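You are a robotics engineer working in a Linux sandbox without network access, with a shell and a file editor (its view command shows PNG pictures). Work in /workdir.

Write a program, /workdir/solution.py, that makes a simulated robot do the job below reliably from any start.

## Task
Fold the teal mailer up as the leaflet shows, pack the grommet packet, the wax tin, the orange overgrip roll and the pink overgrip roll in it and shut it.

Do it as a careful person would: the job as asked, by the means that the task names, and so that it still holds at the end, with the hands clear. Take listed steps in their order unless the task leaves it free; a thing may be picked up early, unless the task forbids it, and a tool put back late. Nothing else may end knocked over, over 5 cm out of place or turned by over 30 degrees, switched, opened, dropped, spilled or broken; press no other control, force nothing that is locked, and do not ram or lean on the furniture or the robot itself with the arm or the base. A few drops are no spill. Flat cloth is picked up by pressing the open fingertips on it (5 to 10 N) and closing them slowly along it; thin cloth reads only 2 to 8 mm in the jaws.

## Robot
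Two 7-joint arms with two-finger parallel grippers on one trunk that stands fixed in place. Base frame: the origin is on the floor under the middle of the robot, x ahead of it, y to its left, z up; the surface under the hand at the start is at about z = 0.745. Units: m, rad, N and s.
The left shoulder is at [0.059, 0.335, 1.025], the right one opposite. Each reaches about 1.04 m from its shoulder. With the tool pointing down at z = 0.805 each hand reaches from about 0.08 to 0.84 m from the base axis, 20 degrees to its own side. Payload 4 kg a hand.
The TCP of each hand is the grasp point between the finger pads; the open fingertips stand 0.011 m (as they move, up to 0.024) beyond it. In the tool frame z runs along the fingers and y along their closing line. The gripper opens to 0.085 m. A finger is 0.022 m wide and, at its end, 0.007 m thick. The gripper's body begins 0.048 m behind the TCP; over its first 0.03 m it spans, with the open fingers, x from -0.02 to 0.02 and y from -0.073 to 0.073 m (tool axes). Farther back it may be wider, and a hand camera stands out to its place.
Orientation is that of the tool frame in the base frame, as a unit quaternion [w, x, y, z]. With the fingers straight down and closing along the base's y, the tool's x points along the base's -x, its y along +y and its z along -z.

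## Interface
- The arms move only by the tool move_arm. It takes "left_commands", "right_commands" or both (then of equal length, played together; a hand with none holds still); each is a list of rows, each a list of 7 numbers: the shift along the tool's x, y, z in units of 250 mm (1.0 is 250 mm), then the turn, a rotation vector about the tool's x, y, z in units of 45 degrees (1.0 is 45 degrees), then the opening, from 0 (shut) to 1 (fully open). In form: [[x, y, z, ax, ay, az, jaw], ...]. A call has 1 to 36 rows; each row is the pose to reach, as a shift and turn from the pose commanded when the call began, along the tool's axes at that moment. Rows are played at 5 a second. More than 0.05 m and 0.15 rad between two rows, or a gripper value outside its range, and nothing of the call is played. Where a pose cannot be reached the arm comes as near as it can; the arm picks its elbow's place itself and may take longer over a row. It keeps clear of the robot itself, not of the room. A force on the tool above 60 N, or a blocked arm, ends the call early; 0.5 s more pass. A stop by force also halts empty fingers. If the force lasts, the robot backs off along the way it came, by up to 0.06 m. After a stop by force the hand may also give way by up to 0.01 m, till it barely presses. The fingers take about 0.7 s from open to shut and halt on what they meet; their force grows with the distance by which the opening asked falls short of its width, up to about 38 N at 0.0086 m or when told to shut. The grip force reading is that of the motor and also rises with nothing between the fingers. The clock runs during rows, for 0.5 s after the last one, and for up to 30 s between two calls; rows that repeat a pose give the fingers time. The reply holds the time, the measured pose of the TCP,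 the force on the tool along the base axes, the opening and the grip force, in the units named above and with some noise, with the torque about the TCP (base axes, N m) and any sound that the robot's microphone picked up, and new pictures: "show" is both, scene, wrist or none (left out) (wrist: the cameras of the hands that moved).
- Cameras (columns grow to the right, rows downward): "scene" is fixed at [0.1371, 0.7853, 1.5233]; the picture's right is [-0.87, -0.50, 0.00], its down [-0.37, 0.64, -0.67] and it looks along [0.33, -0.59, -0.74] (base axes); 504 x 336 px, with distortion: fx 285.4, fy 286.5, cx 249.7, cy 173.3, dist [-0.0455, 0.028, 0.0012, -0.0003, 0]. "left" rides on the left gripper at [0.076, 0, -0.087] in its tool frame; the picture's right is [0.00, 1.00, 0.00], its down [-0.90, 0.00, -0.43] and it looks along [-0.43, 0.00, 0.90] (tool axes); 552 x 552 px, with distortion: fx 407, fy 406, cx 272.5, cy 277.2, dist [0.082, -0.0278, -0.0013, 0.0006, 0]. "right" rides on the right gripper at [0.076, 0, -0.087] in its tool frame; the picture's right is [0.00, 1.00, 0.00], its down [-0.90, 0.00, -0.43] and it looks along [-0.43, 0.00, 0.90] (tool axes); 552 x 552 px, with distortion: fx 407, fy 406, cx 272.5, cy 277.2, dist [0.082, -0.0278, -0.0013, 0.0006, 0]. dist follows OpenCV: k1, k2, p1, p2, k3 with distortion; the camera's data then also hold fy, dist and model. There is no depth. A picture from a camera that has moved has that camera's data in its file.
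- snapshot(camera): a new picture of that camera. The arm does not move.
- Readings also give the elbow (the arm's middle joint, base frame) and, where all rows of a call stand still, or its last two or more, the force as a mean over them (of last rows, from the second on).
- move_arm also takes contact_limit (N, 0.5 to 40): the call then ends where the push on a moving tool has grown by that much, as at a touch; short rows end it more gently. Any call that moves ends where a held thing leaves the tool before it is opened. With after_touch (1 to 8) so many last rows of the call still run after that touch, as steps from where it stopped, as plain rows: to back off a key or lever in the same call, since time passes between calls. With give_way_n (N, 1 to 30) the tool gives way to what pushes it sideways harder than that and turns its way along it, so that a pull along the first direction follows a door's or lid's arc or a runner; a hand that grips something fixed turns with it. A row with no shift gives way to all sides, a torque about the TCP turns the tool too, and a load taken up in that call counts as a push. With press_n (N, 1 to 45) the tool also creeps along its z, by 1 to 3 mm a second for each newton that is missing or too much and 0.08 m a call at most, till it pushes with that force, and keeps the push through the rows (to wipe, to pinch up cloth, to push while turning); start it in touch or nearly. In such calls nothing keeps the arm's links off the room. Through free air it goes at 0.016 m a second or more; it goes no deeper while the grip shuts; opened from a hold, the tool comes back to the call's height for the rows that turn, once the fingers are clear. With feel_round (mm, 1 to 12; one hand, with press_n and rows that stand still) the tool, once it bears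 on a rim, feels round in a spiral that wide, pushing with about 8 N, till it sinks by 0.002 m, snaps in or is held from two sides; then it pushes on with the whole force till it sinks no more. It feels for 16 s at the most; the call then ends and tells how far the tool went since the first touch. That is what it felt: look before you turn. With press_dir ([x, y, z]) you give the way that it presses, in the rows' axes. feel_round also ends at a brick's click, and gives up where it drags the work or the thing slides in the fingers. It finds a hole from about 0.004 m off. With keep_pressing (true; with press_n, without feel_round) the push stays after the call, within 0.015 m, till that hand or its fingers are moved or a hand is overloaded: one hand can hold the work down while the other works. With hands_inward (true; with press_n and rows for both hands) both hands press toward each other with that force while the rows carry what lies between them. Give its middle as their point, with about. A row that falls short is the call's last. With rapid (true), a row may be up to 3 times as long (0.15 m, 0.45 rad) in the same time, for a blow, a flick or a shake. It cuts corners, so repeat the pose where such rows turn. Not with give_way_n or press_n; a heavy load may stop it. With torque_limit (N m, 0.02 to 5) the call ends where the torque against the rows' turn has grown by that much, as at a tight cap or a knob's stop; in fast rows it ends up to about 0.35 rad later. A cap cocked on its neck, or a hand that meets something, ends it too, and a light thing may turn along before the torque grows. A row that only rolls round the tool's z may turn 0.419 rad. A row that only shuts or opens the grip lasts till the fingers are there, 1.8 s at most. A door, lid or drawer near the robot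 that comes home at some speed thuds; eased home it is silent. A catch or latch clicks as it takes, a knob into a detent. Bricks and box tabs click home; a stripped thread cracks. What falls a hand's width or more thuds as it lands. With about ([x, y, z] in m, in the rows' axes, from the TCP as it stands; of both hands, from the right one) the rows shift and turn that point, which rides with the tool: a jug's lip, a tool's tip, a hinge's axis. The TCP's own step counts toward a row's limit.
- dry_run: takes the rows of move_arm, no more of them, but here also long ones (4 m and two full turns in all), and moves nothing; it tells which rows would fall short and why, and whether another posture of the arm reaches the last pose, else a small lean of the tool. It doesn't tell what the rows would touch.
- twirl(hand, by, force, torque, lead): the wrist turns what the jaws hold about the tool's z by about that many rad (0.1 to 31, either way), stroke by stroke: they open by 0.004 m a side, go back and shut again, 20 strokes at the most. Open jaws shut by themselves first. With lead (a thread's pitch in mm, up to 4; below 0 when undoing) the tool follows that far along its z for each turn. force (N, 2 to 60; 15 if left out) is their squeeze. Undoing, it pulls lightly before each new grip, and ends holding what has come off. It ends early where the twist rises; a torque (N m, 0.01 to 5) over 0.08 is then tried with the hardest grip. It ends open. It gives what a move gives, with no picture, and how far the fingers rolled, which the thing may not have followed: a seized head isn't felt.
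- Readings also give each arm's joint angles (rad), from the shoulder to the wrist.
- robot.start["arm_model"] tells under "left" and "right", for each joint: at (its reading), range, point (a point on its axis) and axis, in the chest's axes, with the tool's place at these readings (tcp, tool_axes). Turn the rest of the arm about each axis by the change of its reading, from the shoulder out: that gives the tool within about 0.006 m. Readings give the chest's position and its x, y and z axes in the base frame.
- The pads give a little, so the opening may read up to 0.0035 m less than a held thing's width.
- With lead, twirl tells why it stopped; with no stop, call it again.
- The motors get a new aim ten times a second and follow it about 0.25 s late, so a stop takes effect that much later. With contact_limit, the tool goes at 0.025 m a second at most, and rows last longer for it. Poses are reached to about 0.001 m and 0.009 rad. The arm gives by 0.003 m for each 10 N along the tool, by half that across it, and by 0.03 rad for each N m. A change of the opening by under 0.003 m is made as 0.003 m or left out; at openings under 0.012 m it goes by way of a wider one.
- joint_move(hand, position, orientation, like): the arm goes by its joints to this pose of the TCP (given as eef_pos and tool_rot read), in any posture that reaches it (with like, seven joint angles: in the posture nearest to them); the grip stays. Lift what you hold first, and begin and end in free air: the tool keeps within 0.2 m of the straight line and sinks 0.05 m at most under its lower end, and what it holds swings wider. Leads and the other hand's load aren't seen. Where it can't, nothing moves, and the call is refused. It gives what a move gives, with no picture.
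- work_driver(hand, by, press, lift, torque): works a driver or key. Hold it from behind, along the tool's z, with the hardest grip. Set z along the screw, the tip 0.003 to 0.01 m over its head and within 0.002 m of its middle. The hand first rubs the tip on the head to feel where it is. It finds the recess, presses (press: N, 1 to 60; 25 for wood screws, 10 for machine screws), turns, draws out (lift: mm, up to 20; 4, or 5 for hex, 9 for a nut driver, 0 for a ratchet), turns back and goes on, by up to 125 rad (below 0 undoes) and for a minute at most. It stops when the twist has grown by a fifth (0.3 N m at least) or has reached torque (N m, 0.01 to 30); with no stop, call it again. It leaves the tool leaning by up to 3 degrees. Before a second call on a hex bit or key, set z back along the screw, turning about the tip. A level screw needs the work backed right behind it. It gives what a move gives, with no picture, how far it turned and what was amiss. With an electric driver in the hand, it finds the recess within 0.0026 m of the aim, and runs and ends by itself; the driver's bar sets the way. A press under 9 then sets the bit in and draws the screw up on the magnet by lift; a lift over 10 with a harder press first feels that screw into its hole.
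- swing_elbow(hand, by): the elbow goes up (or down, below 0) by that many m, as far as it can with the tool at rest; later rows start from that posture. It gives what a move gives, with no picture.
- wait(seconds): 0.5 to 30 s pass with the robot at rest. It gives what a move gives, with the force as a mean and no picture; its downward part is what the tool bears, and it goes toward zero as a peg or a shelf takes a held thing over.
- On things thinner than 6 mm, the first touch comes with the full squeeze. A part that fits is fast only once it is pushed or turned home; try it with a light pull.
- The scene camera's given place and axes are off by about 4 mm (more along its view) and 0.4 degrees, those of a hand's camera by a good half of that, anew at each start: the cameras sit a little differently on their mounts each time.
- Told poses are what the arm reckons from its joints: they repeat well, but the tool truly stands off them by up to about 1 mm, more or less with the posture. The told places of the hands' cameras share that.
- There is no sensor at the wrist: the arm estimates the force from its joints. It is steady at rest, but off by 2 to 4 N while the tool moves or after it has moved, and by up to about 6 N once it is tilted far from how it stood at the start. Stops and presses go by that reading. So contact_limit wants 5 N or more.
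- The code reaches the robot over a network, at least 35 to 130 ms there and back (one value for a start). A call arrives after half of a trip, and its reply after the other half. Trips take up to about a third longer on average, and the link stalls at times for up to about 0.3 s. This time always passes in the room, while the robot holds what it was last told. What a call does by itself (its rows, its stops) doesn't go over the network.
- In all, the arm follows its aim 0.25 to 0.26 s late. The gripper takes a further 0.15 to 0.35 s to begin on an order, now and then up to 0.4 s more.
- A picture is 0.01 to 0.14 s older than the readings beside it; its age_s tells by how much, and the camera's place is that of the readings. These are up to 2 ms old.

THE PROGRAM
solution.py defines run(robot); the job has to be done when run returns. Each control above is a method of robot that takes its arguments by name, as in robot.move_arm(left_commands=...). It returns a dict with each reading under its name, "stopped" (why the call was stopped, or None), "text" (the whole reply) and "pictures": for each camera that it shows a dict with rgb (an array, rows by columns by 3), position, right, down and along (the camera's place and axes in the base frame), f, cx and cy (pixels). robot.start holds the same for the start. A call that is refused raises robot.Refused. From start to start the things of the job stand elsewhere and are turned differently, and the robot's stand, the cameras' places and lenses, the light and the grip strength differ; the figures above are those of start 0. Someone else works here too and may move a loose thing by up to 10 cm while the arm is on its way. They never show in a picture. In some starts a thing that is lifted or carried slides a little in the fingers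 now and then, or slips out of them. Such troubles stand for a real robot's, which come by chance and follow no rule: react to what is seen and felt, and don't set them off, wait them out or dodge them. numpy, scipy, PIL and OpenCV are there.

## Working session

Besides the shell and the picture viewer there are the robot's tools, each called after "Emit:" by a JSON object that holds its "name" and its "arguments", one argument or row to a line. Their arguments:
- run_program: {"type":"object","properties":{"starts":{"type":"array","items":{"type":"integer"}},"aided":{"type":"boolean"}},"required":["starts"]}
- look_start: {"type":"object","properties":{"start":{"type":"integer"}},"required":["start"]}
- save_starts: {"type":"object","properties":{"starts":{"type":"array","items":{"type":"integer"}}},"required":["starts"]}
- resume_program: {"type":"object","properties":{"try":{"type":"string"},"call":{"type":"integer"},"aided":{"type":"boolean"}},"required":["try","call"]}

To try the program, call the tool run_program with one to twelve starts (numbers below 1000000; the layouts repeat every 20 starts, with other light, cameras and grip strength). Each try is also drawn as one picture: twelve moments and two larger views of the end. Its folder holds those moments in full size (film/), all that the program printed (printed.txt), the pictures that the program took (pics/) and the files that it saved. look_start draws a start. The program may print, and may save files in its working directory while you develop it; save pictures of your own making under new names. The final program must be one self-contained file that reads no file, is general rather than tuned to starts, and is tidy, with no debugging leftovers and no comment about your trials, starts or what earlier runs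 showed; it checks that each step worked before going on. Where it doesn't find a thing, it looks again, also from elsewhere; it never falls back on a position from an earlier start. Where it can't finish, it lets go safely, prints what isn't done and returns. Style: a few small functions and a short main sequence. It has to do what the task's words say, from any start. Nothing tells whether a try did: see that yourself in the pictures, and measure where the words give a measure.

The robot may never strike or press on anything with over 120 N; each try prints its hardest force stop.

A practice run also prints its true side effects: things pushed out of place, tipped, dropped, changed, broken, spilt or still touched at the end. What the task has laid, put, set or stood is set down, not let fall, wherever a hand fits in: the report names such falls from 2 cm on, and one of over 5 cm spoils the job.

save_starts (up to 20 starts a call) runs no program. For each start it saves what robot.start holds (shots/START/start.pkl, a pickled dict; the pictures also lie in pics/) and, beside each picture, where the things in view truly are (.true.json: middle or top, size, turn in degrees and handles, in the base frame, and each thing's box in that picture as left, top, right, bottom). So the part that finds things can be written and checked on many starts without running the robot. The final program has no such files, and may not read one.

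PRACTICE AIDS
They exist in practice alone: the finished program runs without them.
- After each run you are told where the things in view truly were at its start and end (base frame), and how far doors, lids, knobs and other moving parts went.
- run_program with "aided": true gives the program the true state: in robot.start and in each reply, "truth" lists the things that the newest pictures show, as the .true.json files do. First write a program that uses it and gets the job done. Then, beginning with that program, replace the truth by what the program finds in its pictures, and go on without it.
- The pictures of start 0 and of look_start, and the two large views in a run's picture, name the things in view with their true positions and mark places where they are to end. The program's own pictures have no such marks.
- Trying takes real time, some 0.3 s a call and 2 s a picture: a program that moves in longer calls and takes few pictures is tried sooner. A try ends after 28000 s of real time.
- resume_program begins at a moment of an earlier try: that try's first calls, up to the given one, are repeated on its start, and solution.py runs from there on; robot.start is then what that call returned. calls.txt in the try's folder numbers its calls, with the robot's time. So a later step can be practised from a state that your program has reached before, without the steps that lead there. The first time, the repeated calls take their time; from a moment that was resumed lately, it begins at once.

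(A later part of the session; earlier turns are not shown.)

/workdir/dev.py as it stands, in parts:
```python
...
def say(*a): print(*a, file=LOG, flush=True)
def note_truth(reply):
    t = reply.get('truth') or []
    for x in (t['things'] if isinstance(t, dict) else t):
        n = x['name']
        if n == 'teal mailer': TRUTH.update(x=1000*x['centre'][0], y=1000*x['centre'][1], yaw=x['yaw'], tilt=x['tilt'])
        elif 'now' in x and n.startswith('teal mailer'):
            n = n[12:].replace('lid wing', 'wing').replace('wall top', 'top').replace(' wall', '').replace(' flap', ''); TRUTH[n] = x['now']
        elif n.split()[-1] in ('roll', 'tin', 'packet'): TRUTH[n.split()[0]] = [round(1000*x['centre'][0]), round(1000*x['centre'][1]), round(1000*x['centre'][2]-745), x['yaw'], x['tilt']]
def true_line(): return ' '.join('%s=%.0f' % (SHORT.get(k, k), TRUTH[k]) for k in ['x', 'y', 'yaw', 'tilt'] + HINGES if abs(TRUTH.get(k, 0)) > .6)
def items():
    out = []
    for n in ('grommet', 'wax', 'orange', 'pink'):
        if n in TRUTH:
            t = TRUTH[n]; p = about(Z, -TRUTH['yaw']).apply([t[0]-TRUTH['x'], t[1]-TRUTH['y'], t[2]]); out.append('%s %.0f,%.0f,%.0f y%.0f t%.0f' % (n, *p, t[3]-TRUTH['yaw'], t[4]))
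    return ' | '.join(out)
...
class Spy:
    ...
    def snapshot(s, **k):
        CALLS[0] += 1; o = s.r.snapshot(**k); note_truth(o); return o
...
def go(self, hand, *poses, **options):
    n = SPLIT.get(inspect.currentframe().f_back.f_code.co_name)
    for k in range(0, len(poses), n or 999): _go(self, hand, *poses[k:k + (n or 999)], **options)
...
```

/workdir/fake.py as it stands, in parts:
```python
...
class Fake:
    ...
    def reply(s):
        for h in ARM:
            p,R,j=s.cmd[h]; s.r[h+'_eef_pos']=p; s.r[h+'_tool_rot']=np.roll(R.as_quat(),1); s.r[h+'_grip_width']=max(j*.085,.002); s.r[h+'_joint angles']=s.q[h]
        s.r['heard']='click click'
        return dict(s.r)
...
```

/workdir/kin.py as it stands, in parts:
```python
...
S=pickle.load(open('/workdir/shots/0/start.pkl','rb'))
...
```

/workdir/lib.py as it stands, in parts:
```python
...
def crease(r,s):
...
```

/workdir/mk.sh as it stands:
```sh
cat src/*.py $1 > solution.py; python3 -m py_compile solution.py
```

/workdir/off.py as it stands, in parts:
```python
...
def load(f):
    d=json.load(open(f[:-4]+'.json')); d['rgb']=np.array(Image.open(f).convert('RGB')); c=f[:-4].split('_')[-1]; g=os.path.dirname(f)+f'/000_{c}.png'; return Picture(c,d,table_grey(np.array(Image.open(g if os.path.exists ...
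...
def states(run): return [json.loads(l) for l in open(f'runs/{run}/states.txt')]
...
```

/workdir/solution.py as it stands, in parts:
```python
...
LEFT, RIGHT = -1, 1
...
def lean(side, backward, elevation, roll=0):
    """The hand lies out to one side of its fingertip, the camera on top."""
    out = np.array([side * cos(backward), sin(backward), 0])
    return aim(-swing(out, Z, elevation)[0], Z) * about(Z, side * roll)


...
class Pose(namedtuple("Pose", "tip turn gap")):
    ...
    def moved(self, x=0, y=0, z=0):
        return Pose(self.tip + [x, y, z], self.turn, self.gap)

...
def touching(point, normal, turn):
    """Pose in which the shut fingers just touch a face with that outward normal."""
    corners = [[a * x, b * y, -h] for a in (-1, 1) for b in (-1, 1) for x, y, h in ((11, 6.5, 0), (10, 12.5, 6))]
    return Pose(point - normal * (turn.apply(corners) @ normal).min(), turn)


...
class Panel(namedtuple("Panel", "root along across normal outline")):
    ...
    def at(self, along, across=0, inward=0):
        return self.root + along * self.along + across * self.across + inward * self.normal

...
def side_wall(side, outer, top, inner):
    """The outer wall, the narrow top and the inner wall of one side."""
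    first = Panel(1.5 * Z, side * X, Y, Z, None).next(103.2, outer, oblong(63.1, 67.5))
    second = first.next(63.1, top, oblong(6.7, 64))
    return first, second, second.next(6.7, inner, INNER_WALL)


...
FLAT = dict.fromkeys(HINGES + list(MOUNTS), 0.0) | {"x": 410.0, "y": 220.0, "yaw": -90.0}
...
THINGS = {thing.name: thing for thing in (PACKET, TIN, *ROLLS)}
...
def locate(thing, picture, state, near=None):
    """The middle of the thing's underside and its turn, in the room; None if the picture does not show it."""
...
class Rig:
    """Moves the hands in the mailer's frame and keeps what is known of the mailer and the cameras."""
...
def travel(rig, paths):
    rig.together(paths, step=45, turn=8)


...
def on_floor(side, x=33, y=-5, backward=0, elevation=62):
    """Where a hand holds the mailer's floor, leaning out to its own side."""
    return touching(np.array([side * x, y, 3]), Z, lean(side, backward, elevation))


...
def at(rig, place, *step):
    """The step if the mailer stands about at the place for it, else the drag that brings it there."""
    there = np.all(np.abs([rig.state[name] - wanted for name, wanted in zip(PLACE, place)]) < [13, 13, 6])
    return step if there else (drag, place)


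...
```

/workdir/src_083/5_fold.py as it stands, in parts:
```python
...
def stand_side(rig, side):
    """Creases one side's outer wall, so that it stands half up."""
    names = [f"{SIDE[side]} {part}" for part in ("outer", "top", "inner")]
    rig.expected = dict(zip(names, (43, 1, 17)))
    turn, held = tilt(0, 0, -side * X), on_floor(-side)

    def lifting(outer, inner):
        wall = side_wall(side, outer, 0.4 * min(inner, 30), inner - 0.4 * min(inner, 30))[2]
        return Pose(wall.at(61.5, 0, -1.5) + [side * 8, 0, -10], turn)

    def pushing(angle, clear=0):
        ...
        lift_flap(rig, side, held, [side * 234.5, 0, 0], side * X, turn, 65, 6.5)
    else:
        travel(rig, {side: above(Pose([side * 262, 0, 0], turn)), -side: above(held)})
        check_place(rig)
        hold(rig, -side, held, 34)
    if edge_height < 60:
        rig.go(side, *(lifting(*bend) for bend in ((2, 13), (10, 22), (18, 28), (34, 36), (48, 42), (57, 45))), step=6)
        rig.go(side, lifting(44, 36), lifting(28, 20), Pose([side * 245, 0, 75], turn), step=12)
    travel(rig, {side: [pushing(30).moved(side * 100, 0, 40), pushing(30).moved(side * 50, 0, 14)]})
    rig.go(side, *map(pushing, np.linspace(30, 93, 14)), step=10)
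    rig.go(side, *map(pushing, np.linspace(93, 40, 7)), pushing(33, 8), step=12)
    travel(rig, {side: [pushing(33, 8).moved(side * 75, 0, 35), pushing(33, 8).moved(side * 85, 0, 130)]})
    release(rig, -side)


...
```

View /tmp/picks.png

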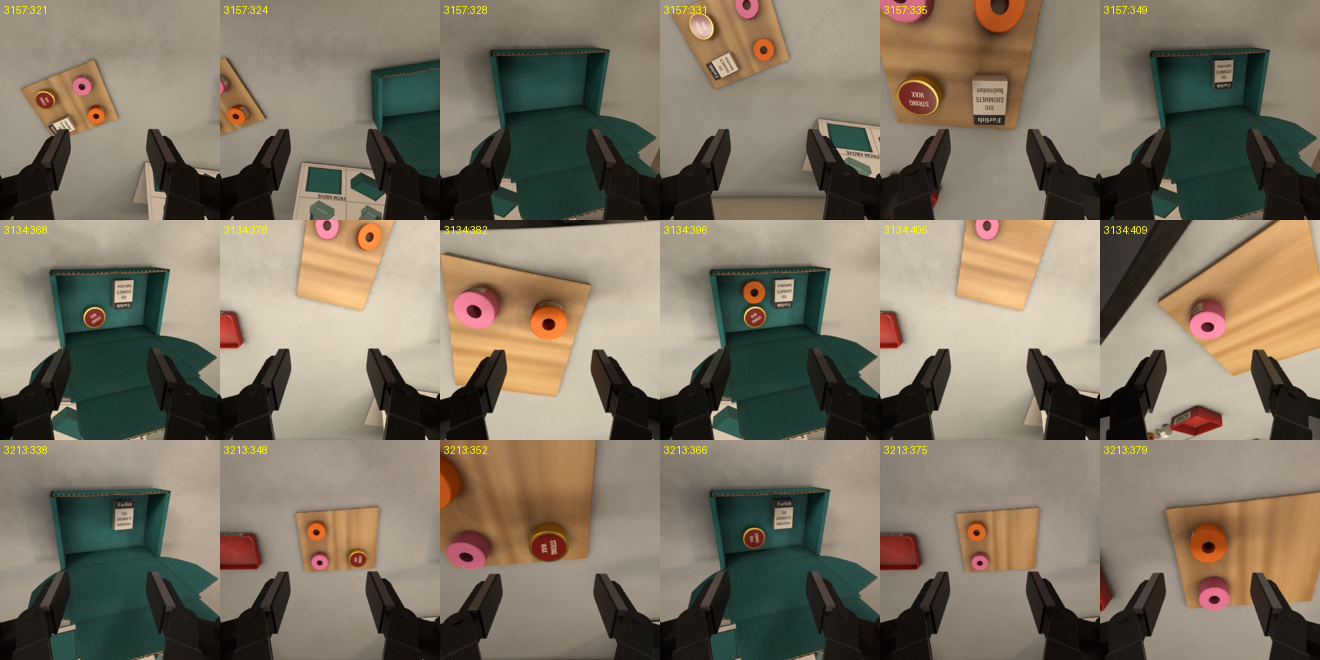

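```bash
cd /workdir && python3 - <<'E'
from PIL import Image, ImageDraw
W=276
P=[('3134',405),('3134',425),('3213',375),('3213',395)]
im=Image.new('RGB',(W*4,W))
for i,(s,k) in enumerate(P):
    p=Image.open(f'runs/083_start{s}/pics/{k:03d}_right.png').convert('RGB').resize((W,W)); ImageDraw.Draw(p).text((4,4),f'{s}:{k}',fill=(255,255,0)); im.paste(p,(W*i,0))
im.save('/tmp/picks.png')
E
cat > t29.py <<'E'
from off import *
for s,ks,n in (('3134',(405,409,425),'pink overgrip roll'),('3213',(375,379,395),'orange overgrip roll')):
    for k in ks:
        sp=locate(THINGS[n],load(f'runs/083_start{s}/pics/{k:03d}_right.png'),FLAT); print(s,k,sp and sp.tip)
E
python3 t29.py; cmp solution.py final_083.py && cmp solution.py runs/083_start3001/solution.py && echo "solution.py is the validated build"; cat runs/083_start*/printed.txt | sort | uniq -c
```

```text
3134 405 [ 260.8 -183.4    9. ]
3134 409 [ 261.1 -181.3    9. ]
3134 425 [ 324.  -191.4    9. ]
3213 375 [ 430.7 -207.7    9. ]
3213 379 [ 430.9 -207.     9. ]
3213 395 [ 457.8 -135.9    9. ]
solution.py is the validated build
      1 Setback in 'pack': the fingers missed the orange overgrip roll.
      1 Setback in 'pack': the fingers missed the pink overgrip roll.
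      1 Setback in 'stand_side': stopped in row 7 (left hand): the force on the tool passed its limit at 60 N (the readings are from after the stop); the commanded pose is now the measured one.
      1 Setback in 'stand_side': stopped in row 8 (left hand): the force on the tool passed its limit at 60 N (the readings are from after the stop); the commanded pose is now the measured one.
     12 The mailer is folded, packed and shut.
```

View /tmp/picks.png

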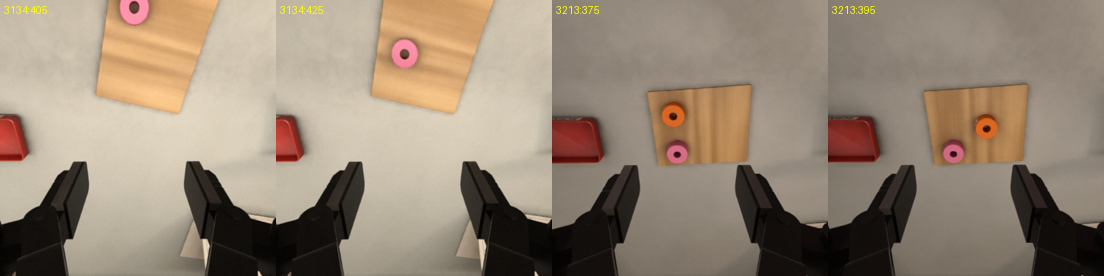

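```bash
cd /workdir && for s in 3068 3195 3024; do python3 - $s <<'E'
import sys
L=[l.split() for l in open(f'runs/083_start{sys.argv[1]}/calls.txt')]
print(sys.argv[1]); out=''; t0=0
for l in L:
    n=int(l[0]); t=float(l[1])
    if 150<=n<=235: out+= ('%d:%.1f '%(n,t-t0) if l[3]=='move_arm' else l[3][0]+' ')+(' '.join(l[4:])+' ' if l[4:] else '')
    t0=t
print(out)
E
done; cat res.py
```

```text
3068
150:0.8 151:1.3 152:5.1 153:2.6 154:6.9 155:3.0 156:2.8 157:4.3 158:2.4 159:1.7 160:1.7 161:1.0 162:2.9 j j s s 167:4.7 s s s 171:2.5 172:1.5 173:1.2 174:0.7 175:1.4 176:0.7 177:1.4 178:0.7 179:5.2 180:2.5 181:7.0 182:2.9 183:2.8 184:2.2 185:1.0 186:1.7 187:2.0 188:1.4 189:1.8 190:1.7 191:3.3 j j s s 196:3.9 s s s 200:1.8 201:1.5 202:1.2 203:2.7 204:4.4 205:2.5 206:1.7 207:1.3 208:1.0 209:3.1 j j s s 214:4.3 s s s 218:2.6 219:3.5 220:2.8 s s 223:2.6 224:2.7 225:1.8 226:4.6 227:2.2 228:3.2 229:2.2 230:1.8 231:3.2 232:1.2 233:1.5 234:1.2 235:1.1 
3195
150:0.7 151:1.4 152:0.7 153:5.2 154:2.6 155:6.9 156:3.0 157:2.9 158:4.4 159:2.3 160:1.8 161:1.7 162:1.0 163:3.1 j j s s 168:3.9 s s s 172:1.7 173:1.6 174:1.2 175:0.7 176:1.4 177:0.8 178:1.3 179:5.2 180:2.7 181:7.0 182:3.7 183:2.8 184:2.0 185:0.9 186:1.8 187:1.9 188:2.3 189:1.7 190:1.8 191:3.1 j j s s 196:4.2 s s s 200:1.8 201:1.6 202:1.1 203:2.8 204:4.4 205:2.5 206:2.3 207:1.4 208:0.9 209:3.3 j j s s 214:4.3 s s s 218:2.6 219:3.5 220:2.2 s s 223:2.2 224:2.7 225:1.9 226:4.5 227:1.8 228:3.2 229:1.4 230:1.7 231:2.8 232:1.1 233:1.6 234:1.2 235:1.3 
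3024
150:1.4 151:0.8 152:1.3 153:5.2 154:2.5 155:7.0 156:2.9 157:2.9 158:4.4 159:2.4 160:2.3 161:2.5 162:0.9 163:3.7 j j s s 168:4.6 s s s 172:1.9 173:1.6 174:1.1 175:1.0 176:1.3 177:0.8 178:1.3 179:5.2 180:3.3 181:6.9 182:3.0 183:2.8 184:4.3 185:2.4 186:1.5 187:1.4 188:1.1 189:3.5 j j s s 194:3.9 s s s 198:2.6 199:3.3 200:2.8 s s 203:2.2 204:2.6 205:1.9 206:4.6 207:1.7 208:3.2 209:1.3 210:1.8 211:2.7 212:1.2 213:1.5 214:1.2 215:1.4 216:1.1 217:1.8 218:1.1 219:3.5 j j s s 224:3.9 s s s 228:1.7 229:1.6 230:1.1 231:6.1 232:2.2 233:2.1 234:2.2 235:1.4 
"res.py RUN CALL [more python]: builds solution.py for a resume at that look"
import sys,json,os,glob
run,call=sys.argv[1],int(sys.argv[2]); os.system('sh mk.sh dev.py')
st=[json.loads(l) for l in open(f'runs/{run}/states.txt')]; st=[s for s in st if s['call']<=call][-1]
open('solution.py','a').write('RESUME = %r\n'%{k:round(v,3) for k,v in st['state'].items()}+'\n'.join(sys.argv[3:])+'\n')
print('state from call',st['call'])
```

```bash
cd /workdir && grep -l "passed its limit" runs/07[2]*/log.txt runs/06[78]*/log.txt; for f in $(grep -l "passed its limit" runs/072*/log.txt); do echo $f; grep -B14 -A4 "passed its limit" $f | grep -v joints | sed -E 's/ q\[[^]]*\]//g' | cut -c1-210; done
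```

```text
runs/072_start109/log.txt
runs/072_start4/log.txt
runs/068_start109/log.txt
runs/068_start118/log.txt
runs/068_start119/log.txt
runs/072_start109/log.txt
#166 lift_flap:652 L[-33  -5  43] d[0.1 0.1 0.3] g0 F[-1  1 -1] R[251   0  35] d[-0.1 -0.1  0.2] g0 F[-1  1  2]
#170 hold:593 L[-33  -5  10] d[ 0.  -0.2 -0.4] g0 F[-1  2  0]
#171 hold:598 L[-34  -4   8] d[0.3 0.7 8.4] g0 F[ 0 -1 20]
#172 hold:598 L[-34  -4   7] d[ 0.8  0.7 13.1] g0 F[-1 -3 32]
#173 lift_flap:655 Lhold F[-1 -3 32] R[250  -1   5] d[-0.5 -1.   0.3] g0 F[-1  0  1]
#174 lift_flap:656 Lhold F[-1 -3 32] R[251  -1   0] d[ 0.2 -0.6  3.4] g0 F[-1  0  5]
#175 lift_flap:658 Lhold F[-1 -3 32] R[250  -1   0] d[ 0.  -0.9  0.4] g0 F[-2  1  1]
#176 lift_flap:661 Lhold F[-1 -3 32] R[244  -1   0] d[ 4.3 -0.5  0.3] g0 F[ 5 -1  2]
#177 lift_flap:661 Lhold F[-1 -3 32] R[244   0   0] d[ 6.5 -0.5  0.4] g0 F[ 8 -1  3]
#178 lift_flap:669 Lhold F[-1 -3 32] R[220   0  48] d[2.9 0.4 0.8] g0 F[3 1 4]
#179 lift_flap:670 Lhold F[-1 -3 32] R[254   0  10] d[ 0.6 -0.4  0.3] g0 F[0 0 0]
#180 stand_side:791 Lhold F[-1 -3 32] R[137  -1 112] d[ 0.1 -1.   0.7] g0 F[ 2 -1  1]
#181 stand_side:792 Lhold F[-1 -2 32] R[245   0  75] d[-0.3 -0.2 -0.2] g0 F[0 0 1]
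#182 stand_side:793 Lhold F[-1 -2 33] R[210   0  33] d[ 0.9 -0.3  0.1] g0 F[ 3  1 -2]
#183 stand_side:794 Lhold F[-2  1  4] R[167   1  22] d[ 58.5   1.2 -31.8] g0 F[ 2  1 -1] stopped in row 8 (left hand): the force on the tool passed its limit at 60 N (the readings are from after the stop); the 
#184 back_off:639 L[-36  -2   8] d[ 0.1 -0.   0. ] g0 F[-2  1  2]
#185 back_off:639 L[-68  -3  69] d[ 0.4 -0.  -0.7] g0 F[ 0  2 -1]
#186 back_off:639 L[-77  -3 146] d[ 1.2 -0.5 -1. ] g0 F[ 0  2 -1]
#187 back_off:639 Lhold F[ 0  2 -1] R[168   2  22] d[ 0.3  0.7 -0.3] g14 F[ 2  1 -1]
runs/072_start4/log.txt
#168 lift_flap:652 L[-33  -5  43] d[ 0.2 -0.2 -0.4] g0 F[2 0 0] R[251   1  35] d[-0.   0.7  0.5] g0 F[-1 -1  3]
#172 hold:593 L[-33  -5  10] d[0.  0.2 0.2] g0 F[ 2 -1  1]
#173 hold:598 L[-33  -5   7] d[0.7 0.1 8. ] g0 F[ 2 -4 21]
#174 hold:598 L[-33  -5   7] d[ 1.3  0.1 13. ] g0 F[ 1 -6 33]
#175 lift_flap:655 Lhold F[ 1 -6 34] R[251  -1   5] d[ 0.2 -1.1  0.3] g0 F[0 2 2]
#176 lift_flap:656 Lhold F[ 1 -6 33] R[251  -1   0] d[ 0.5 -0.6  2.7] g0 F[-1  1  7]
#177 lift_flap:658 Lhold F[ 1 -6 34] R[251   0   0] d[ 0.8 -0.2  0.3] g0 F[0 2 5]
#178 lift_flap:661 Lhold F[ 1 -6 34] R[246   0   0] d[ 6.8 -0.3  0.6] g0 F[8 1 5]
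#179 lift_flap:669 Lhold F[ 0 -6 33] R[225   0  49] d[5.5 0.  1.8] g0 F[ 8 -1  6]
#180 lift_flap:670 Lhold F[ 1 -6 34] R[256   0  10] d[ 0.7 -0.1 -0.1] g0 F[-2  1  3]
#181 stand_side:791 Lhold F[ 1 -6 33] R[138  -1 112] d[ 1.  -0.6  0.4] g0 F[0 1 3]
#182 stand_side:792 Lhold F[ 0 -6 34] R[245   1  75] d[ 0.3  0.6 -0. ] g0 F[ 0  1 -2]
#183 stand_side:793 Lhold F[ 1 -5 33] R[208   0  33] d[-0.7  0.1 -0.2] g0 F[0 3 1]
#184 stand_side:794 Lhold F[0 1 0] R[166   3  24] d[ 57.9   2.9 -29.9] g0 F[-2  4  1] stopped in row 8 (left hand): the force on the tool passed its limit at 60 N (the readings are from after the stop); the com
#185 back_off:639 L[-36  -3   8] d[-0.1 -0.  -0.1] g0 F[1 1 2]
#186 back_off:639 L[-69  -3  68] d[-0.7 -0.6 -1. ] g0 F[ 2  1 -1]
#187 back_off:639 L[-78  -4 146] d[-0.3 -1.3 -1. ] g0 F[ 2 -1 -2]
#188 back_off:639 Lhold F[ 2 -1 -2] R[168   4  24] d[ 0.9  0.2 -0.1] g14 F[-1  3  0]
```

```bash
cd /workdir && python3 - <<'E'
import json,os
st=[json.loads(l) for l in open('runs/072_start109/states.txt')]; st=[s for s in st if s['call']<=182][-1]
print(st['call'],{k:round(v) for k,v in st['state'].items() if 'camera' not in k})
os.system('sh mk.sh dev.py')
open('solution.py','a').write('''
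def run(robot):
    rig = Rig(Spy(robot)) if 'scene' in robot.start['pictures'] else None
    if rig is None:
        rig = Rig(Spy(robot))
    rig.state = %r
    side = RIGHT; rig.holds[LEFT] = on_floor(LEFT)
    def pushing(angle, clear=0):
        wall = side_wall(side, angle, 0, 0)[0]
        return touching(wall.at(np.interp(angle, [30, 60], [57, 52]), 0, -1.5 - clear), -wall.normal,
                        lean(side, 0, np.interp(angle, [30, 92], [25, 39])))
    A = np.linspace(30, 93, 14)
    rig.go(side, *map(pushing, A[:2]), step=10)
    for a in A[2:]:
        rig.go(side, pushing(a), step=10, show='both' if 45 < a < 70 else 'none')
        note_truth(rig.reply); say('   a=%%.0f' %% a, true_line(), rig.reply['left_joint angles'], rig.reply['left_elbow'], rig.reply['right_elbow'])
''' % st['state'])
E
```

```text
165 {'back': 56, 'front': 64, 'lid': -1, 'tuck': 0, 'left back ear': 81, 'left front ear': 80, 'left wing': 5, 'left outer': 44, 'left top': 2, 'left inner': 18, 'right back ear': 80, 'right front ear': 80, 'right wing': 1, 'right outer': 0, 'right top': 0, 'right inner': 0, 'x': 450, 'y': 310, 'yaw': -81}
```

Emit:
{"name": "resume_program", "arguments": {
  "try": "072_start109",
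  "call": 182,
  "aided": true
}}

```text
start 109: the program ran to its end; ended at 338 s after 13 calls; force stops 0; side effects: ml box is still touched; ml box right side is still touched; picture: runs/084_start109/film.png
truly, at the start (base frame, m): teal mailer middle [0.361, 0.22, 0.746], turned -90.0 degrees; grommet packet middle [0.417, -0.265, 0.765], turned -158.0 degrees; teal mailer inside top [0.365, 0.22, 0.748], turned -90.0 degrees; wax tin middle [0.337, -0.292, 0.764], turned -162.0 degrees; orange overgrip roll middle [0.385, -0.17, 0.767], turned -162.0 degrees; pink overgrip roll middle [0.305, -0.197, 0.767], turned -142.0 degrees; order board middle [0.362, -0.233, 0.749], turned -162.0 degrees; red scrap tray middle [0.491, -0.475, 0.759], turned -90.0 degrees; teal mailer back wall middle [0.459, 0.22, 0.746], turned to -0.0 degrees (shut 90.0, open 0.0); teal mailer right back ear middle [0.458, 0.09, 0.746], turned to 0.0 degrees (shut 90.0, open 0.0); teal mailer right outer wall middle [0.361, 0.085, 0.746], turned to 0.0 degrees (shut 90.0, open 0.0); teal mailer right wall top middle [0.361, 0.05, 0.746], turned to 0.0 degrees (shut 90.0, open 0.0); teal mailer lid middle [0.555, 0.22, 0.746], turned to 0.0 degrees (shut 90.0, open 0.0); teal mailer right lid wing middle [0.557, 0.105, 0.746], turned to 0.0 degrees (shut 90.0, open 0.0); teal mailer right inner wall middle [0.361, 0.016, 0.746], turned to 0.0 degrees (shut 90.0, open 0.0); teal mailer front wall middle [0.263, 0.22, 0.746], turned to 0.0 degrees (shut 90.0, open 0.0)
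truly, at the end (base frame, m): teal mailer middle [0.45, 0.313, 0.746], turned -80.0 degrees; teal mailer inside top [0.454, 0.314, 0.748], turned -80.0 degrees; orange overgrip roll middle [0.385, -0.17, 0.767], turned -162.0 degrees; pink overgrip roll middle [0.305, -0.197, 0.767], turned -142.0 degrees; teal mailer right wall top middle [0.468, 0.212, 0.813], turned to -0.5 degrees (shut 90.0, open 0.0); teal mailer right outer wall middle [0.468, 0.211, 0.778], turned to 90.1 degrees (shut 90.0, open 0.0); teal mailer right inner wall middle [0.466, 0.22, 0.846], turned to 16.9 degrees (shut 90.0, open 0.0); teal mailer right front ear middle [0.414, 0.205, 0.787], turned to 89.8 degrees (shut 90.0, open 0.0); teal mailer right back ear middle [0.525, 0.225, 0.788], turned to 90.6 degrees (shut 90.0, open 0.0); teal mailer left front ear middle [0.378, 0.408, 0.787], turned to 79.3 degrees (shut 90.0, open 0.0); teal mailer left outer wall middle [0.428, 0.437, 0.768], turned to 43.7 degrees (shut 90.0, open 0.0); teal mailer left back ear middle [0.491, 0.426, 0.788], turned to 82.5 degrees (shut 90.0, open 0.0); teal mailer front wall middle [0.37, 0.299, 0.774], turned to 62.9 degrees (shut 90.0, open 0.0); teal mailer back wall middle [0.533, 0.328, 0.772], turned to 55.0 degrees (shut 90.0, open 0.0); teal mailer left wall top middle [0.424, 0.462, 0.792], turned to -0.3 degrees (shut 90.0, open 0.0); teal mailer left inner wall middle [0.421, 0.478, 0.822], turned to 20.2 degrees (shut 90.0, open 0.0)
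truly, parts that move: teal mailer back wall turns from 90 (shut) to 0 (open) degrees: -0 at the start, -0.1 to 94.4 on the way, 55 at the end; teal mailer right back ear turns from 90 (shut) to 0 (open) degrees: 0 at the start, -1.2 to 154.3 on the way, 90.6 at the end; teal mailer right outer wall turns from 90 (shut) to 0 (open) degrees: 0 at the start, 0 to 90.2 on the way, 90.1 at the end; teal mailer right wall top turns from 90 (shut) to 0 (open) degrees: 0 at the start, -2.4 to 14.6 on the way, -0.5 at the end; teal mailer lid turns from 90 (shut) to 0 (open) degrees: 0 at the start, -0.1 to 4.3 on the way, 0.3 at the end; teal mailer right lid wing turns from 90 (shut) to 0 (open) degrees: 0 at the start, 0 to 0.3 on the way, 0.3 at the end; teal mailer right inner wall turns from 90 (shut) to 0 (open) degrees: 0 at the start, 0 to 38.3 on the way, 16.9 at the end; teal mailer front wall turns from 90 (shut) to 0 (open) degrees: 0 at the start, 0 to 87.7 on the way, 62.9 at the end
```

```bash
cd /workdir && sh mk.sh && sed -E 's/ q\[[^]]*\]//g; s/TRUE.*//' runs/084_start109/log.txt | sed -E 's/ (tilt|lbe|lfe|lO|lT|lI|lW)=[-0-9]*//g' | cut -c1-230; ls runs/084_start109/pics | tr '\n' ' '
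```

```text
#1 run:1378 Lhold F[-3 -2 32] R[164   2  27] d[7.9 2.4 3.9] g0 F[19 -3  9]
#2 run:1380 Lhold F[-3 -2 31] R[161   3  32] d[7.6 2.6 4.9] g0 F[18 -3  9] 
   a=40 x=450 y=313 yaw=-80 B=55 F=63 rbe=78 rfe=77 rO=37 rT=-2 rI=17 [-1.033, 0.977, -0.904, 2.025, 0.468, 0.539, 1.365] [0.231, 0.6312, 1.264] [0.4691, -0.4289, 1.0442]
#3 run:1380 Lhold F[-3 -2 32] R[157   3  37] d[6.9 2.7 6.3] g0 F[18 -3 11] 
   a=45 x=450 y=313 yaw=-80 B=55 F=63 rbe=78 rfe=77 rO=42 rT=-2 rI=17 [-1.033, 0.977, -0.904, 2.025, 0.469, 0.538, 1.365] [0.231, 0.6312, 1.264] [0.47, -0.4208, 1.0591]
#4 run:1380 Lhold F[-3 -2 32] R[153   3  42] d[6.  2.6 7.4] g0 F[16 -2 12] 
   a=49 x=450 y=313 yaw=-80 B=55 F=63 rbe=78 rfe=77 rO=47 rT=-2 rI=17 [-1.033, 0.977, -0.904, 2.025, 0.469, 0.539, 1.365] [0.231, 0.6312, 1.264] [0.47, -0.4141, 1.0702]
#5 run:1380 Lhold F[-3 -2 32] R[149   3  46] d[5.6 2.7 8.3] g0 F[16 -2 14] 
   a=54 x=450 y=313 yaw=-80 B=55 F=63 rbe=78 rfe=77 rO=52 rT=-2 rI=17 [-1.033, 0.977, -0.904, 2.025, 0.469, 0.539, 1.365] [0.231, 0.6312, 1.264] [0.4699, -0.4059, 1.0809]
#6 run:1380 Lhold F[-3 -2 31] R[145   3  49] d[5.1 2.6 8.9] g0 F[14 -2 14] 
   a=59 x=450 y=313 yaw=-80 B=55 F=63 rbe=78 rfe=77 rO=57 rT=-2 rI=17 [-1.033, 0.977, -0.904, 2.025, 0.469, 0.539, 1.365] [0.231, 0.6312, 1.264] [0.47, -0.3959, 1.0951]
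#7 run:1380 Lhold F[-3 -1 31] R[137   1  47] d[1.5 1.4 3.3] g0 F[5 1 7] 
   a=64 x=450 y=313 yaw=-80 B=55 F=63 rbe=78 rfe=77 rO=61 rI=17 [-1.033, 0.977, -0.904, 2.025, 0.468, 0.539, 1.365] [0.231, 0.6312, 1.264] [0.4698, -0.384, 1.1031]
#8 run:1380 Lhold F[-3 -2 31] R[133   2  49] d[1.4 1.6 3.1] g0 F[ 6 -2  6] 
   a=69 x=450 y=313 yaw=-80 B=55 F=63 rbe=78 rfe=77 rO=65 rI=17 [-1.033, 0.977, -0.904, 2.025, 0.468, 0.539, 1.365] [0.231, 0.6312, 1.264] [0.4681, -0.373, 1.1181]
#9 run:1380 Lhold F[-3 -2 32] R[128   1  52] d[0.9 1.3 3.1] g0 F[5 1 4] 
   a=74 x=450 y=313 yaw=-80 B=55 F=63 rbe=78 rfe=80 rO=70 rI=17 [-1.033, 0.977, -0.904, 2.025, 0.468, 0.539, 1.365] [0.231, 0.6312, 1.264] [0.4669, -0.363, 1.1289]
#10 run:1380 Lhold F[-3 -2 32] R[124   1  53] d[0.7 1.4 2.8] g0 F[4 1 4] 
   a=78 x=450 y=313 yaw=-80 B=55 F=63 rbe=80 rfe=82 rO=75 rI=17 [-1.033, 0.977, -0.904, 2.025, 0.468, 0.539, 1.365] [0.231, 0.6312, 1.264] [0.4639, -0.3529, 1.1389]
#11 run:1380 Lhold F[-3 -2 32] R[119   2  55] d[0.5 1.5 2.6] g0 F[5 1 3] 
   a=83 x=450 y=313 yaw=-80 B=55 F=63 rbe=83 rfe=84 rO=80 rI=17 [-1.033, 0.977, -0.904, 2.025, 0.468, 0.539, 1.365] [0.231, 0.6312, 1.264] [0.462, -0.3422, 1.149]
#12 run:1380 Lhold F[-3 -2 32] R[114   0  52] d[ 0.5  0.3 -0.8] g0 F[ 2  0 -3] 
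   a=88 x=450 y=313 yaw=-80 B=55 F=63 rbe=86 rfe=87 rO=85 rI=17 [-1.033, 0.977, -0.904, 2.025, 0.468, 0.539, 1.365] [0.231, 0.6312, 1.264] [0.46, -0.3308, 1.156]
#13 run:1380 Lhold F[-3 -2 32] R[108   0  55] d[-0.2 -0.1  0.8] g0 F[ 3  0 -1] 
   a=93 x=450 y=313 yaw=-80 B=55 F=63 rbe=91 rfe=90 rO=90 rI=17 [-1.033, 0.977, -0.904, 2.025, 0.468, 0.539, 1.365] [0.231, 0.6312, 1.264] [0.457, -0.321, 1.164]
222_right.json 222_right.png 222_scene.json 222_scene.png 223_right.json 223_right.png 223_scene.json 223_scene.png 224_right.json 224_right.png 224_scene.json 224_scene.png 225_right.json 225_right.png 225_scene.json 225_scene.png 226_right.json 226_right.png 226_scene.json 226_scene.png 
```

```bash
cd /workdir; python3 - <<'E'
import json,os
st=[json.loads(l) for l in open('runs/072_start109/states.txt')]; st=[s for s in st if s['call']<=182][-1]
os.system('sh mk.sh dev.py')
open('solution.py','a').write('''
def run(robot):
    rig = Rig(Spy(robot))
    rig.state = %r
    side = RIGHT; rig.holds[LEFT] = on_floor(LEFT)
    def pushing(angle, clear=0):
        wall = side_wall(side, angle, 0, 0)[0]
        return touching(wall.at(np.interp(angle, [30, 60], [57, 52]), 0, -1.5 - clear), -wall.normal,
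                        lean(side, 0, np.interp(angle, [30, 92], [25, 39])))
    def tell(a): note_truth(rig.robot.snapshot(camera='scene')); say('   ', a, {k: v for k, v in TRUTH.items() if k.startswith('right') and k.split()[-1] in ('outer', 'top', 'inner')})
    tell('rest')
    travel(rig, {side: [pushing(23).moved(side * 100, 0, 46), pushing(23).moved(side * 50, 0, 12)]}); tell('near')
    for d in (30, 15, 8):
        rig.go(side, pushing(23).moved(side * d, 0, 0.24 * d), step=10); tell(d)
    for a in (23, 28, 33, 43, 55, 65):
        rig.go(side, pushing(a), step=5); tell(a)
''' % st['state'])
E
```

```text
(no output)
```

Emit:
{"name": "resume_program", "arguments": {
  "try": "072_start109",
  "call": 181,
  "aided": true
}}

```text
start 109: the program ran to its end; ended at 336 s after 21 calls; force stops 0; side effects: ml box is still touched; ml box right side is still touched; picture: runs/085_start109/film.png
truly, at the start (base frame, m): teal mailer middle [0.361, 0.22, 0.746], turned -90.0 degrees; grommet packet middle [0.417, -0.265, 0.765], turned -158.0 degrees; teal mailer inside top [0.365, 0.22, 0.748], turned -90.0 degrees; wax tin middle [0.337, -0.292, 0.764], turned -162.0 degrees; orange overgrip roll middle [0.385, -0.17, 0.767], turned -162.0 degrees; pink overgrip roll middle [0.305, -0.197, 0.767], turned -142.0 degrees; order board middle [0.362, -0.233, 0.749], turned -162.0 degrees; red scrap tray middle [0.491, -0.475, 0.759], turned -90.0 degrees; teal mailer back wall middle [0.459, 0.22, 0.746], turned to -0.0 degrees (shut 90.0, open 0.0); teal mailer right back ear middle [0.458, 0.09, 0.746], turned to 0.0 degrees (shut 90.0, open 0.0); teal mailer right outer wall middle [0.361, 0.085, 0.746], turned to 0.0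 degrees (shut 90.0, open 0.0); teal mailer right wall top middle [0.361, 0.05, 0.746], turned to 0.0 degrees (shut 90.0, open 0.0); teal mailer lid middle [0.555, 0.22, 0.746], turned to 0.0 degrees (shut 90.0, open 0.0); teal mailer right lid wing middle [0.557, 0.105, 0.746], turned to 0.0 degrees (shut 90.0, open 0.0); teal mailer right inner wall middle [0.361, 0.016, 0.746], turned to 0.0 degrees (shut 90.0, open 0.0); teal mailer front wall middle [0.263, 0.22, 0.746], turned to 0.0 degrees (shut 90.0, open 0.0)
truly, at the end (base frame, m): teal mailer middle [0.449, 0.311, 0.746], turned -81.0 degrees; grommet packet middle [0.417, -0.265, 0.765], turned -158.0 degrees; teal mailer inside top [0.453, 0.312, 0.748], turned -81.0 degrees; wax tin middle [0.337, -0.292, 0.764], turned -162.0 degrees; orange overgrip roll middle [0.385, -0.17, 0.767], turned -162.0 degrees; pink overgrip roll middle [0.305, -0.197, 0.767], turned -142.0 degrees; teal mailer right wall top middle [0.47, 0.18, 0.806], turned to 1.2 degrees (shut 90.0, open 0.0); teal mailer right inner wall middle [0.471, 0.174, 0.84], turned to 17.1 degrees (shut 90.0, open 0.0); teal mailer right outer wall middle [0.468, 0.195, 0.775], turned to 63.6 degrees (shut 90.0, open 0.0); teal mailer right front ear middle [0.413, 0.197, 0.787], turned to 77.3 degrees (shut 90.0, open 0.0); teal mailer right back ear middle [0.525, 0.216, 0.788], turned to 78.6 degrees (shut 90.0, open 0.0); teal mailer left front ear middle [0.378, 0.406, 0.787], turned to 79.4 degrees (shut 90.0, open 0.0); teal mailer left outer wall middle [0.428, 0.435, 0.769], turned to 44.1 degrees (shut 90.0, open 0.0); teal mailer left back ear middle [0.491, 0.423, 0.788], turned to 82.7 degrees (shut 90.0, open 0.0); teal mailer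 front wall middle [0.369, 0.298, 0.774], turned to 62.9 degrees (shut 90.0, open 0.0); teal mailer back wall middle [0.532, 0.325, 0.772], turned to 55.1 degrees (shut 90.0, open 0.0)
truly, parts that move: teal mailer back wall turns from 90 (shut) to 0 (open) degrees: -0 at the start, -0.1 to 94.4 on the way, 55.1 at the end; teal mailer right back ear turns from 90 (shut) to 0 (open) degrees: 0 at the start, -1.2 to 154.3 on the way, 78.6 at the end; teal mailer right outer wall turns from 90 (shut) to 0 (open) degrees: 0 at the start, 0 to 63.8 on the way, 63.6 at the end; teal mailer right wall top turns from 90 (shut) to 0 (open) degrees: 0 at the start, 0 to 14.6 on the way, 1.2 at the end; teal mailer lid turns from 90 (shut) to 0 (open) degrees: 0 at the start, -0.1 to 4.3 on the way, 0.3 at the end; teal mailer right lid wing turns from 90 (shut) to 0 (open) degrees: 0 at the start, 0 to 0.3 on the way, 0.3 at the end; teal mailer right inner wall turns from 90 (shut) to 0 (open) degrees: 0 at the start, 0 to 38.3 on the way, 17.1 at the end; teal mailer front wall turns from 90 (shut) to 0 (open) degrees: 0 at the start, 0 to 87.7 on the way, 62.9 at the end
```

```bash
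cd /workdir && sh mk.sh && sed -E 's/ q\[[^]]*\]//g; s/TRUE.*//' runs/085_start109/log.txt | cut -c1-200; echo; echo "outer-wall push in earlier logs:"; grep -hE "stand_side:79[13] " runs/072_*/log.txt | sed -E 's/ q\[[^]]*\]//g; s/[LR]hold F\[[^]]*\]//' | awk '{$1="";print}' | sort | cut -c1-80 | head -50
```

```text
    rest {'right inner': 17.3, 'right top': 1.3, 'right outer': 26.1}
#2 run:1377 Lhold F[ 0 -2 32] R[211   0  24] d[ 0.1  0.1 -0.3] g0 F[ 2  0 -1]
    near {'right inner': 17.3, 'right top': 1.3, 'right outer': 26.1}
#4 run:1379 Lhold F[-1 -2 32] R[191   0  19] d[ 0.5  0.2 -0.4] g0 F[2 1 0]
    30 {'right inner': 17.3, 'right top': 1.3, 'right outer': 26.1}
#6 run:1379 Lhold F[ 0 -2 32] R[175   0  15] d[-0.4  0.4 -0.6] g0 F[3 0 0]
    15 {'right inner': 17.3, 'right top': 1.3, 'right outer': 26.1}
#8 run:1379 Lhold F[-1 -2 32] R[169   1  14] d[ 0.2  0.9 -0.6] g0 F[2 0 0]
    8 {'right inner': 17.3, 'right top': 1.3, 'right outer': 26.1}
#10 run:1381 Lhold F[ 0 -2 32] R[160   1  12] d[-0.1  0.6 -0.5] g0 F[ 2  1 -2]
    23 {'right inner': 17.3, 'right top': 1.3, 'right outer': 26.1}
#12 run:1381 Lhold F[-1 -2 32] R[159   0  17] d[-0.5  0.1 -0.1] g0 F[ 1  0 -2]
    28 {'right inner': 17.3, 'right top': 1.3, 'right outer': 27.4}
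#14 run:1381 Lhold F[-1 -2 32] R[158   0  21] d[ 0.2  0.3 -1. ] g0 F[ 2  0 -2]
    33 {'right inner': 17.2, 'right top': 1.3, 'right outer': 31.5}
#16 run:1381 Lhold F[-1 -2 32] R[152   1  30] d[ 0.3  0.8 -0.5] g0 F[ 3  0 -2]
    43 {'right inner': 17.2, 'right top': 1.2, 'right outer': 41.7}
#18 run:1381 Lhold F[ 0 -2 32] R[144   1  38] d[ 0.7  0.6 -0.5] g0 F[ 2  1 -3]
    55 {'right inner': 17.2, 'right top': 1.2, 'right outer': 53.0}
#20 run:1381 Lhold F[-1 -2 32] R[135   1  44] d[ 0.   0.6 -0.1] g0 F[ 3  0 -1]
    65 {'right inner': 17.1, 'right top': 1.2, 'right outer': 63.6}

outer-wall push in earlier logs:
 stand_side:791 L[-136 -1 112] d[ 0.2 -0.5 0.7] g0 F[-1 0 0]
 stand_side:791 L[-136 0 112] d[ 0.5 -0.4 1.1] g0 F[-4 1 1]
 stand_side:791 L[-137 -1 112] d[ 0.1 -0.7 1. ] g0 F[-1 1 1]
 stand_side:791 L[-137 0 112] d[ 0. -0.4 1. ] g0 F[-1 2 1]
 stand_side:791 L[-137 0 112] d[-0.2 -0. 0.5] g0 F[-2 1 -1]
 stand_side:791 L[-137 0 112] d[-0.2 -0.4 0.7] g0 F[-1 0 0]
 stand_side:791 L[-137 0 113] d[ 0. -0.3 1.6] g0 F[-1 0 1]
 stand_side:791 L[-137 0 113] d[ 0. -0.4 1.5] g0 F[ 0 -3 1]
 stand_side:791 L[-137 0 113] d[ 0.1 -0.2 1.5] g0 F[-3 1 -1]
 stand_side:791 L[-137 1 111] d[-0.3 0.5 0.3] g0 F[-3 -1 2]
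 stand_side:791 L[-138 0 112] d[-0.9 0.3 0.7] g0 F[-2 0 0]
 stand_side:791 L[-138 0 112] d[-1. 0.2 0.5] g0 F[-1 3 0]
 stand_side:791 R[137 -1 111] d[ 0.5 -0.5 0. ] g0 F[2 1 1]
 stand_side:791 R[137 -1 112] d[ 0.1 -1. 0.7] g0 F[ 2 -1 1]
 stand_side:791 R[137 -1 112] d[ 0.5 -0.8 0.4] g0 F[ 2 -1 2]
 stand_side:791 R[137 -1 112] d[ 0.5 -0.9 0.7] g0 F[2 1 1]
 stand_side:791 R[137 0 111] d[ 0.2 -0.4 0.3] g0 F[2 0 0]
 stand_side:791 R[137 0 111] d[ 0.4 -0.1 0.2] g0 F[4 0 0]
 stand_side:791 R[137 0 111] d[ 0.5 -0.1 0.3] g0 F[2 3 1]
 stand_side:791 R[137 0 111] d[ 0.5 -0.2 0.2] g0 F[3 1 1]
 stand_side:791 R[137 0 112] d[ 0.3 -0.4 0.6] g0 F[1 0 2]
 stand_side:791 R[137 0 112] d[ 0.4 -0.4 1. ] g0 F[3 1 0]
 stand_side:791 R[137 0 112] d[ 0.7 -0.4 0.5] g0 F[3 0 2]
 stand_side:791 R[138 -1 112] d[ 1. -0.6 0.4] g0 F[0 1 3]
 stand_side:793 L[-208 0 33] d[ 0.4 -0. 0. ] g0 F[1 2 3]
 stand_side:793 L[-208 0 33] d[ 0.5 -0.4 -0.7] g0 F[-4 -1 -3]
 stand_side:793 L[-208 0 34] d[ 0.4 -0.2 0.4] g0 F[ 2 -1 3]
 stand_side:793 L[-208 0 34] d[ 0.5 -0.4 0.6] g0 F[-3 1 0]
 stand_side:793 L[-209 -1 34] d[ 0.2 -0.6 0.5] g0 F[-4 0 2]
 stand_side:793 L[-209 0 33] d[-0.5 -0.2 0.2] g0 F[ 1 -1 4]
 stand_side:793 L[-209 0 34] d[ 0.3 -0.1 0.7] g0 F[-2 2 -1]
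 stand_side:793 L[-209 0 34] d[-0.3 -0.3 0.7] g0 F[ 0 -2 0]
 stand_side:793 L[-209 0 34] d[-0.4 -0.5 0.4] g0 F[-1 0 -1]
 stand_side:793 L[-209 1 34] d[0. 0.6 0.7] g0 F[ 3 1 -3]
 stand_side:793 L[-210 0 33] d[-0.9 0.2 -0.3] g0 F[4 0 1]
 stand_side:793 L[-210 0 34] d[-0.8 0.5 0.3] g0 F[-2 3 -2]
 stand_side:793 R[208 0 33] d[-0.5 -0.1 0.2] g0 F[1 1 1]
 stand_side:793 R[208 0 33] d[-0.5 -0.2 -0.3] g0 F[1 1 1]
 stand_side:793 R[208 0 33] d[-0.7 0.1 -0.2] g0 F[0 3 1]
 stand_side:793 R[208 1 33] d[-0.4 0.6 -0.3] g0 F[-2 -1 3]
 stand_side:793 R[209 0 32] d[ 0.4 -0.2 -0.7] g0 F[ 2 2 -1]
 stand_side:793 R[209 0 33] d[ 0.1 0.3 -0. ] g0 F[ 1 -1 -3]
 stand_side:793 R[209 0 33] d[ 0.2 -0.1 0. ] g0 F[2 3 2]
 stand_side:793 R[209 0 33] d[ 0.3 -0.3 0.1] g0 F[2 1 1]
 stand_side:793 R[209 0 33] d[-0.2 -0.4 -0.1] g0 F[ 4 3 -2]
 stand_side:793 R[209 0 34] d[0.2 0.3 0.5] g0 F[0 0 1]
 stand_side:793 R[209 1 33] d[ 0.2 0.8 -0.4] g0 F[ 0 -1 0]
 stand_side:793 R[210 0 33] d[ 0.9 -0.3 0.1] g0 F[ 3 1 -2]
 stand_side:793 R[210 0 33] d[0.8 0.3 0.3] g0 F[-1 2 0]
 stand_side:793 R[210 0 33] d[1. 0.4 0.1] g0 F[ 1 -3 0]
```

```bash
cd /workdir && python3 - <<'E'
p='src/5_fold.py'; s=open(p).read()
old='''    travel(rig, {side: [pushing(30).moved(side * 100, 0, 40), pushing(30).moved(side * 50, 0, 14)]})
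    rig.go(side, *map(pushing, np.linspace(30, 93, 14)), step=10)
'''
new='''    travel(rig, {side: [pushing(23).moved(side * 100, 0, 46), pushing(23).moved(side * 50, 0, 12)]})
    rig.go(side, *map(pushing, range(23, 94, 5)), step=10)
'''
assert old in s
s=s.replace(old,new)
old='''    """Creases one side's outer wall, so that it stands half up."""
'''
new='''    """Creases one side's outer wall, so that it stands half up. The finger comes in low, or it would catch in a crease."""
'''
assert old in s
open(p,'w').write(s.replace(old,new))
E
sh mk.sh && python3 -c "import solution" && diff final_083.py solution.py; cp solution.py final_086.py; rm -rf src_086; cp -r src src_086
python3 - <<'E'
import fake, solution as S
S.fold_front0=None
E
timeout 300 python3 fake.py n sides 0 2>&1 | tail -8
```

```text
781c781
<     """Creases one side's outer wall, so that it stands half up."""
---
>     """Creases one side's outer wall, so that it stands half up. The finger comes in low, or it would catch in a crease."""
804,805c804,805
<     travel(rig, {side: [pushing(30).moved(side * 100, 0, 40), pushing(30).moved(side * 50, 0, 14)]})
<     rig.go(side, *map(pushing, np.linspace(30, 93, 14)), step=10)
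---
>     travel(rig, {side: [pushing(23).moved(side * 100, 0, 46), pushing(23).moved(side * 50, 0, 12)]})
>     rig.go(side, *map(pushing, range(23, 94, 5)), step=10)
The mailer is folded, packed and shut.
layout 0 (0.356, 0.292, -71.0) 88 calls 707 rows
   look lj7 0.09@580, maxy -0.83@580
   stand_side-1 maxy -0.86@804
   roll_side-1 lj6 0.18@923, lj7 0.05@923, maxy -0.84@923
```

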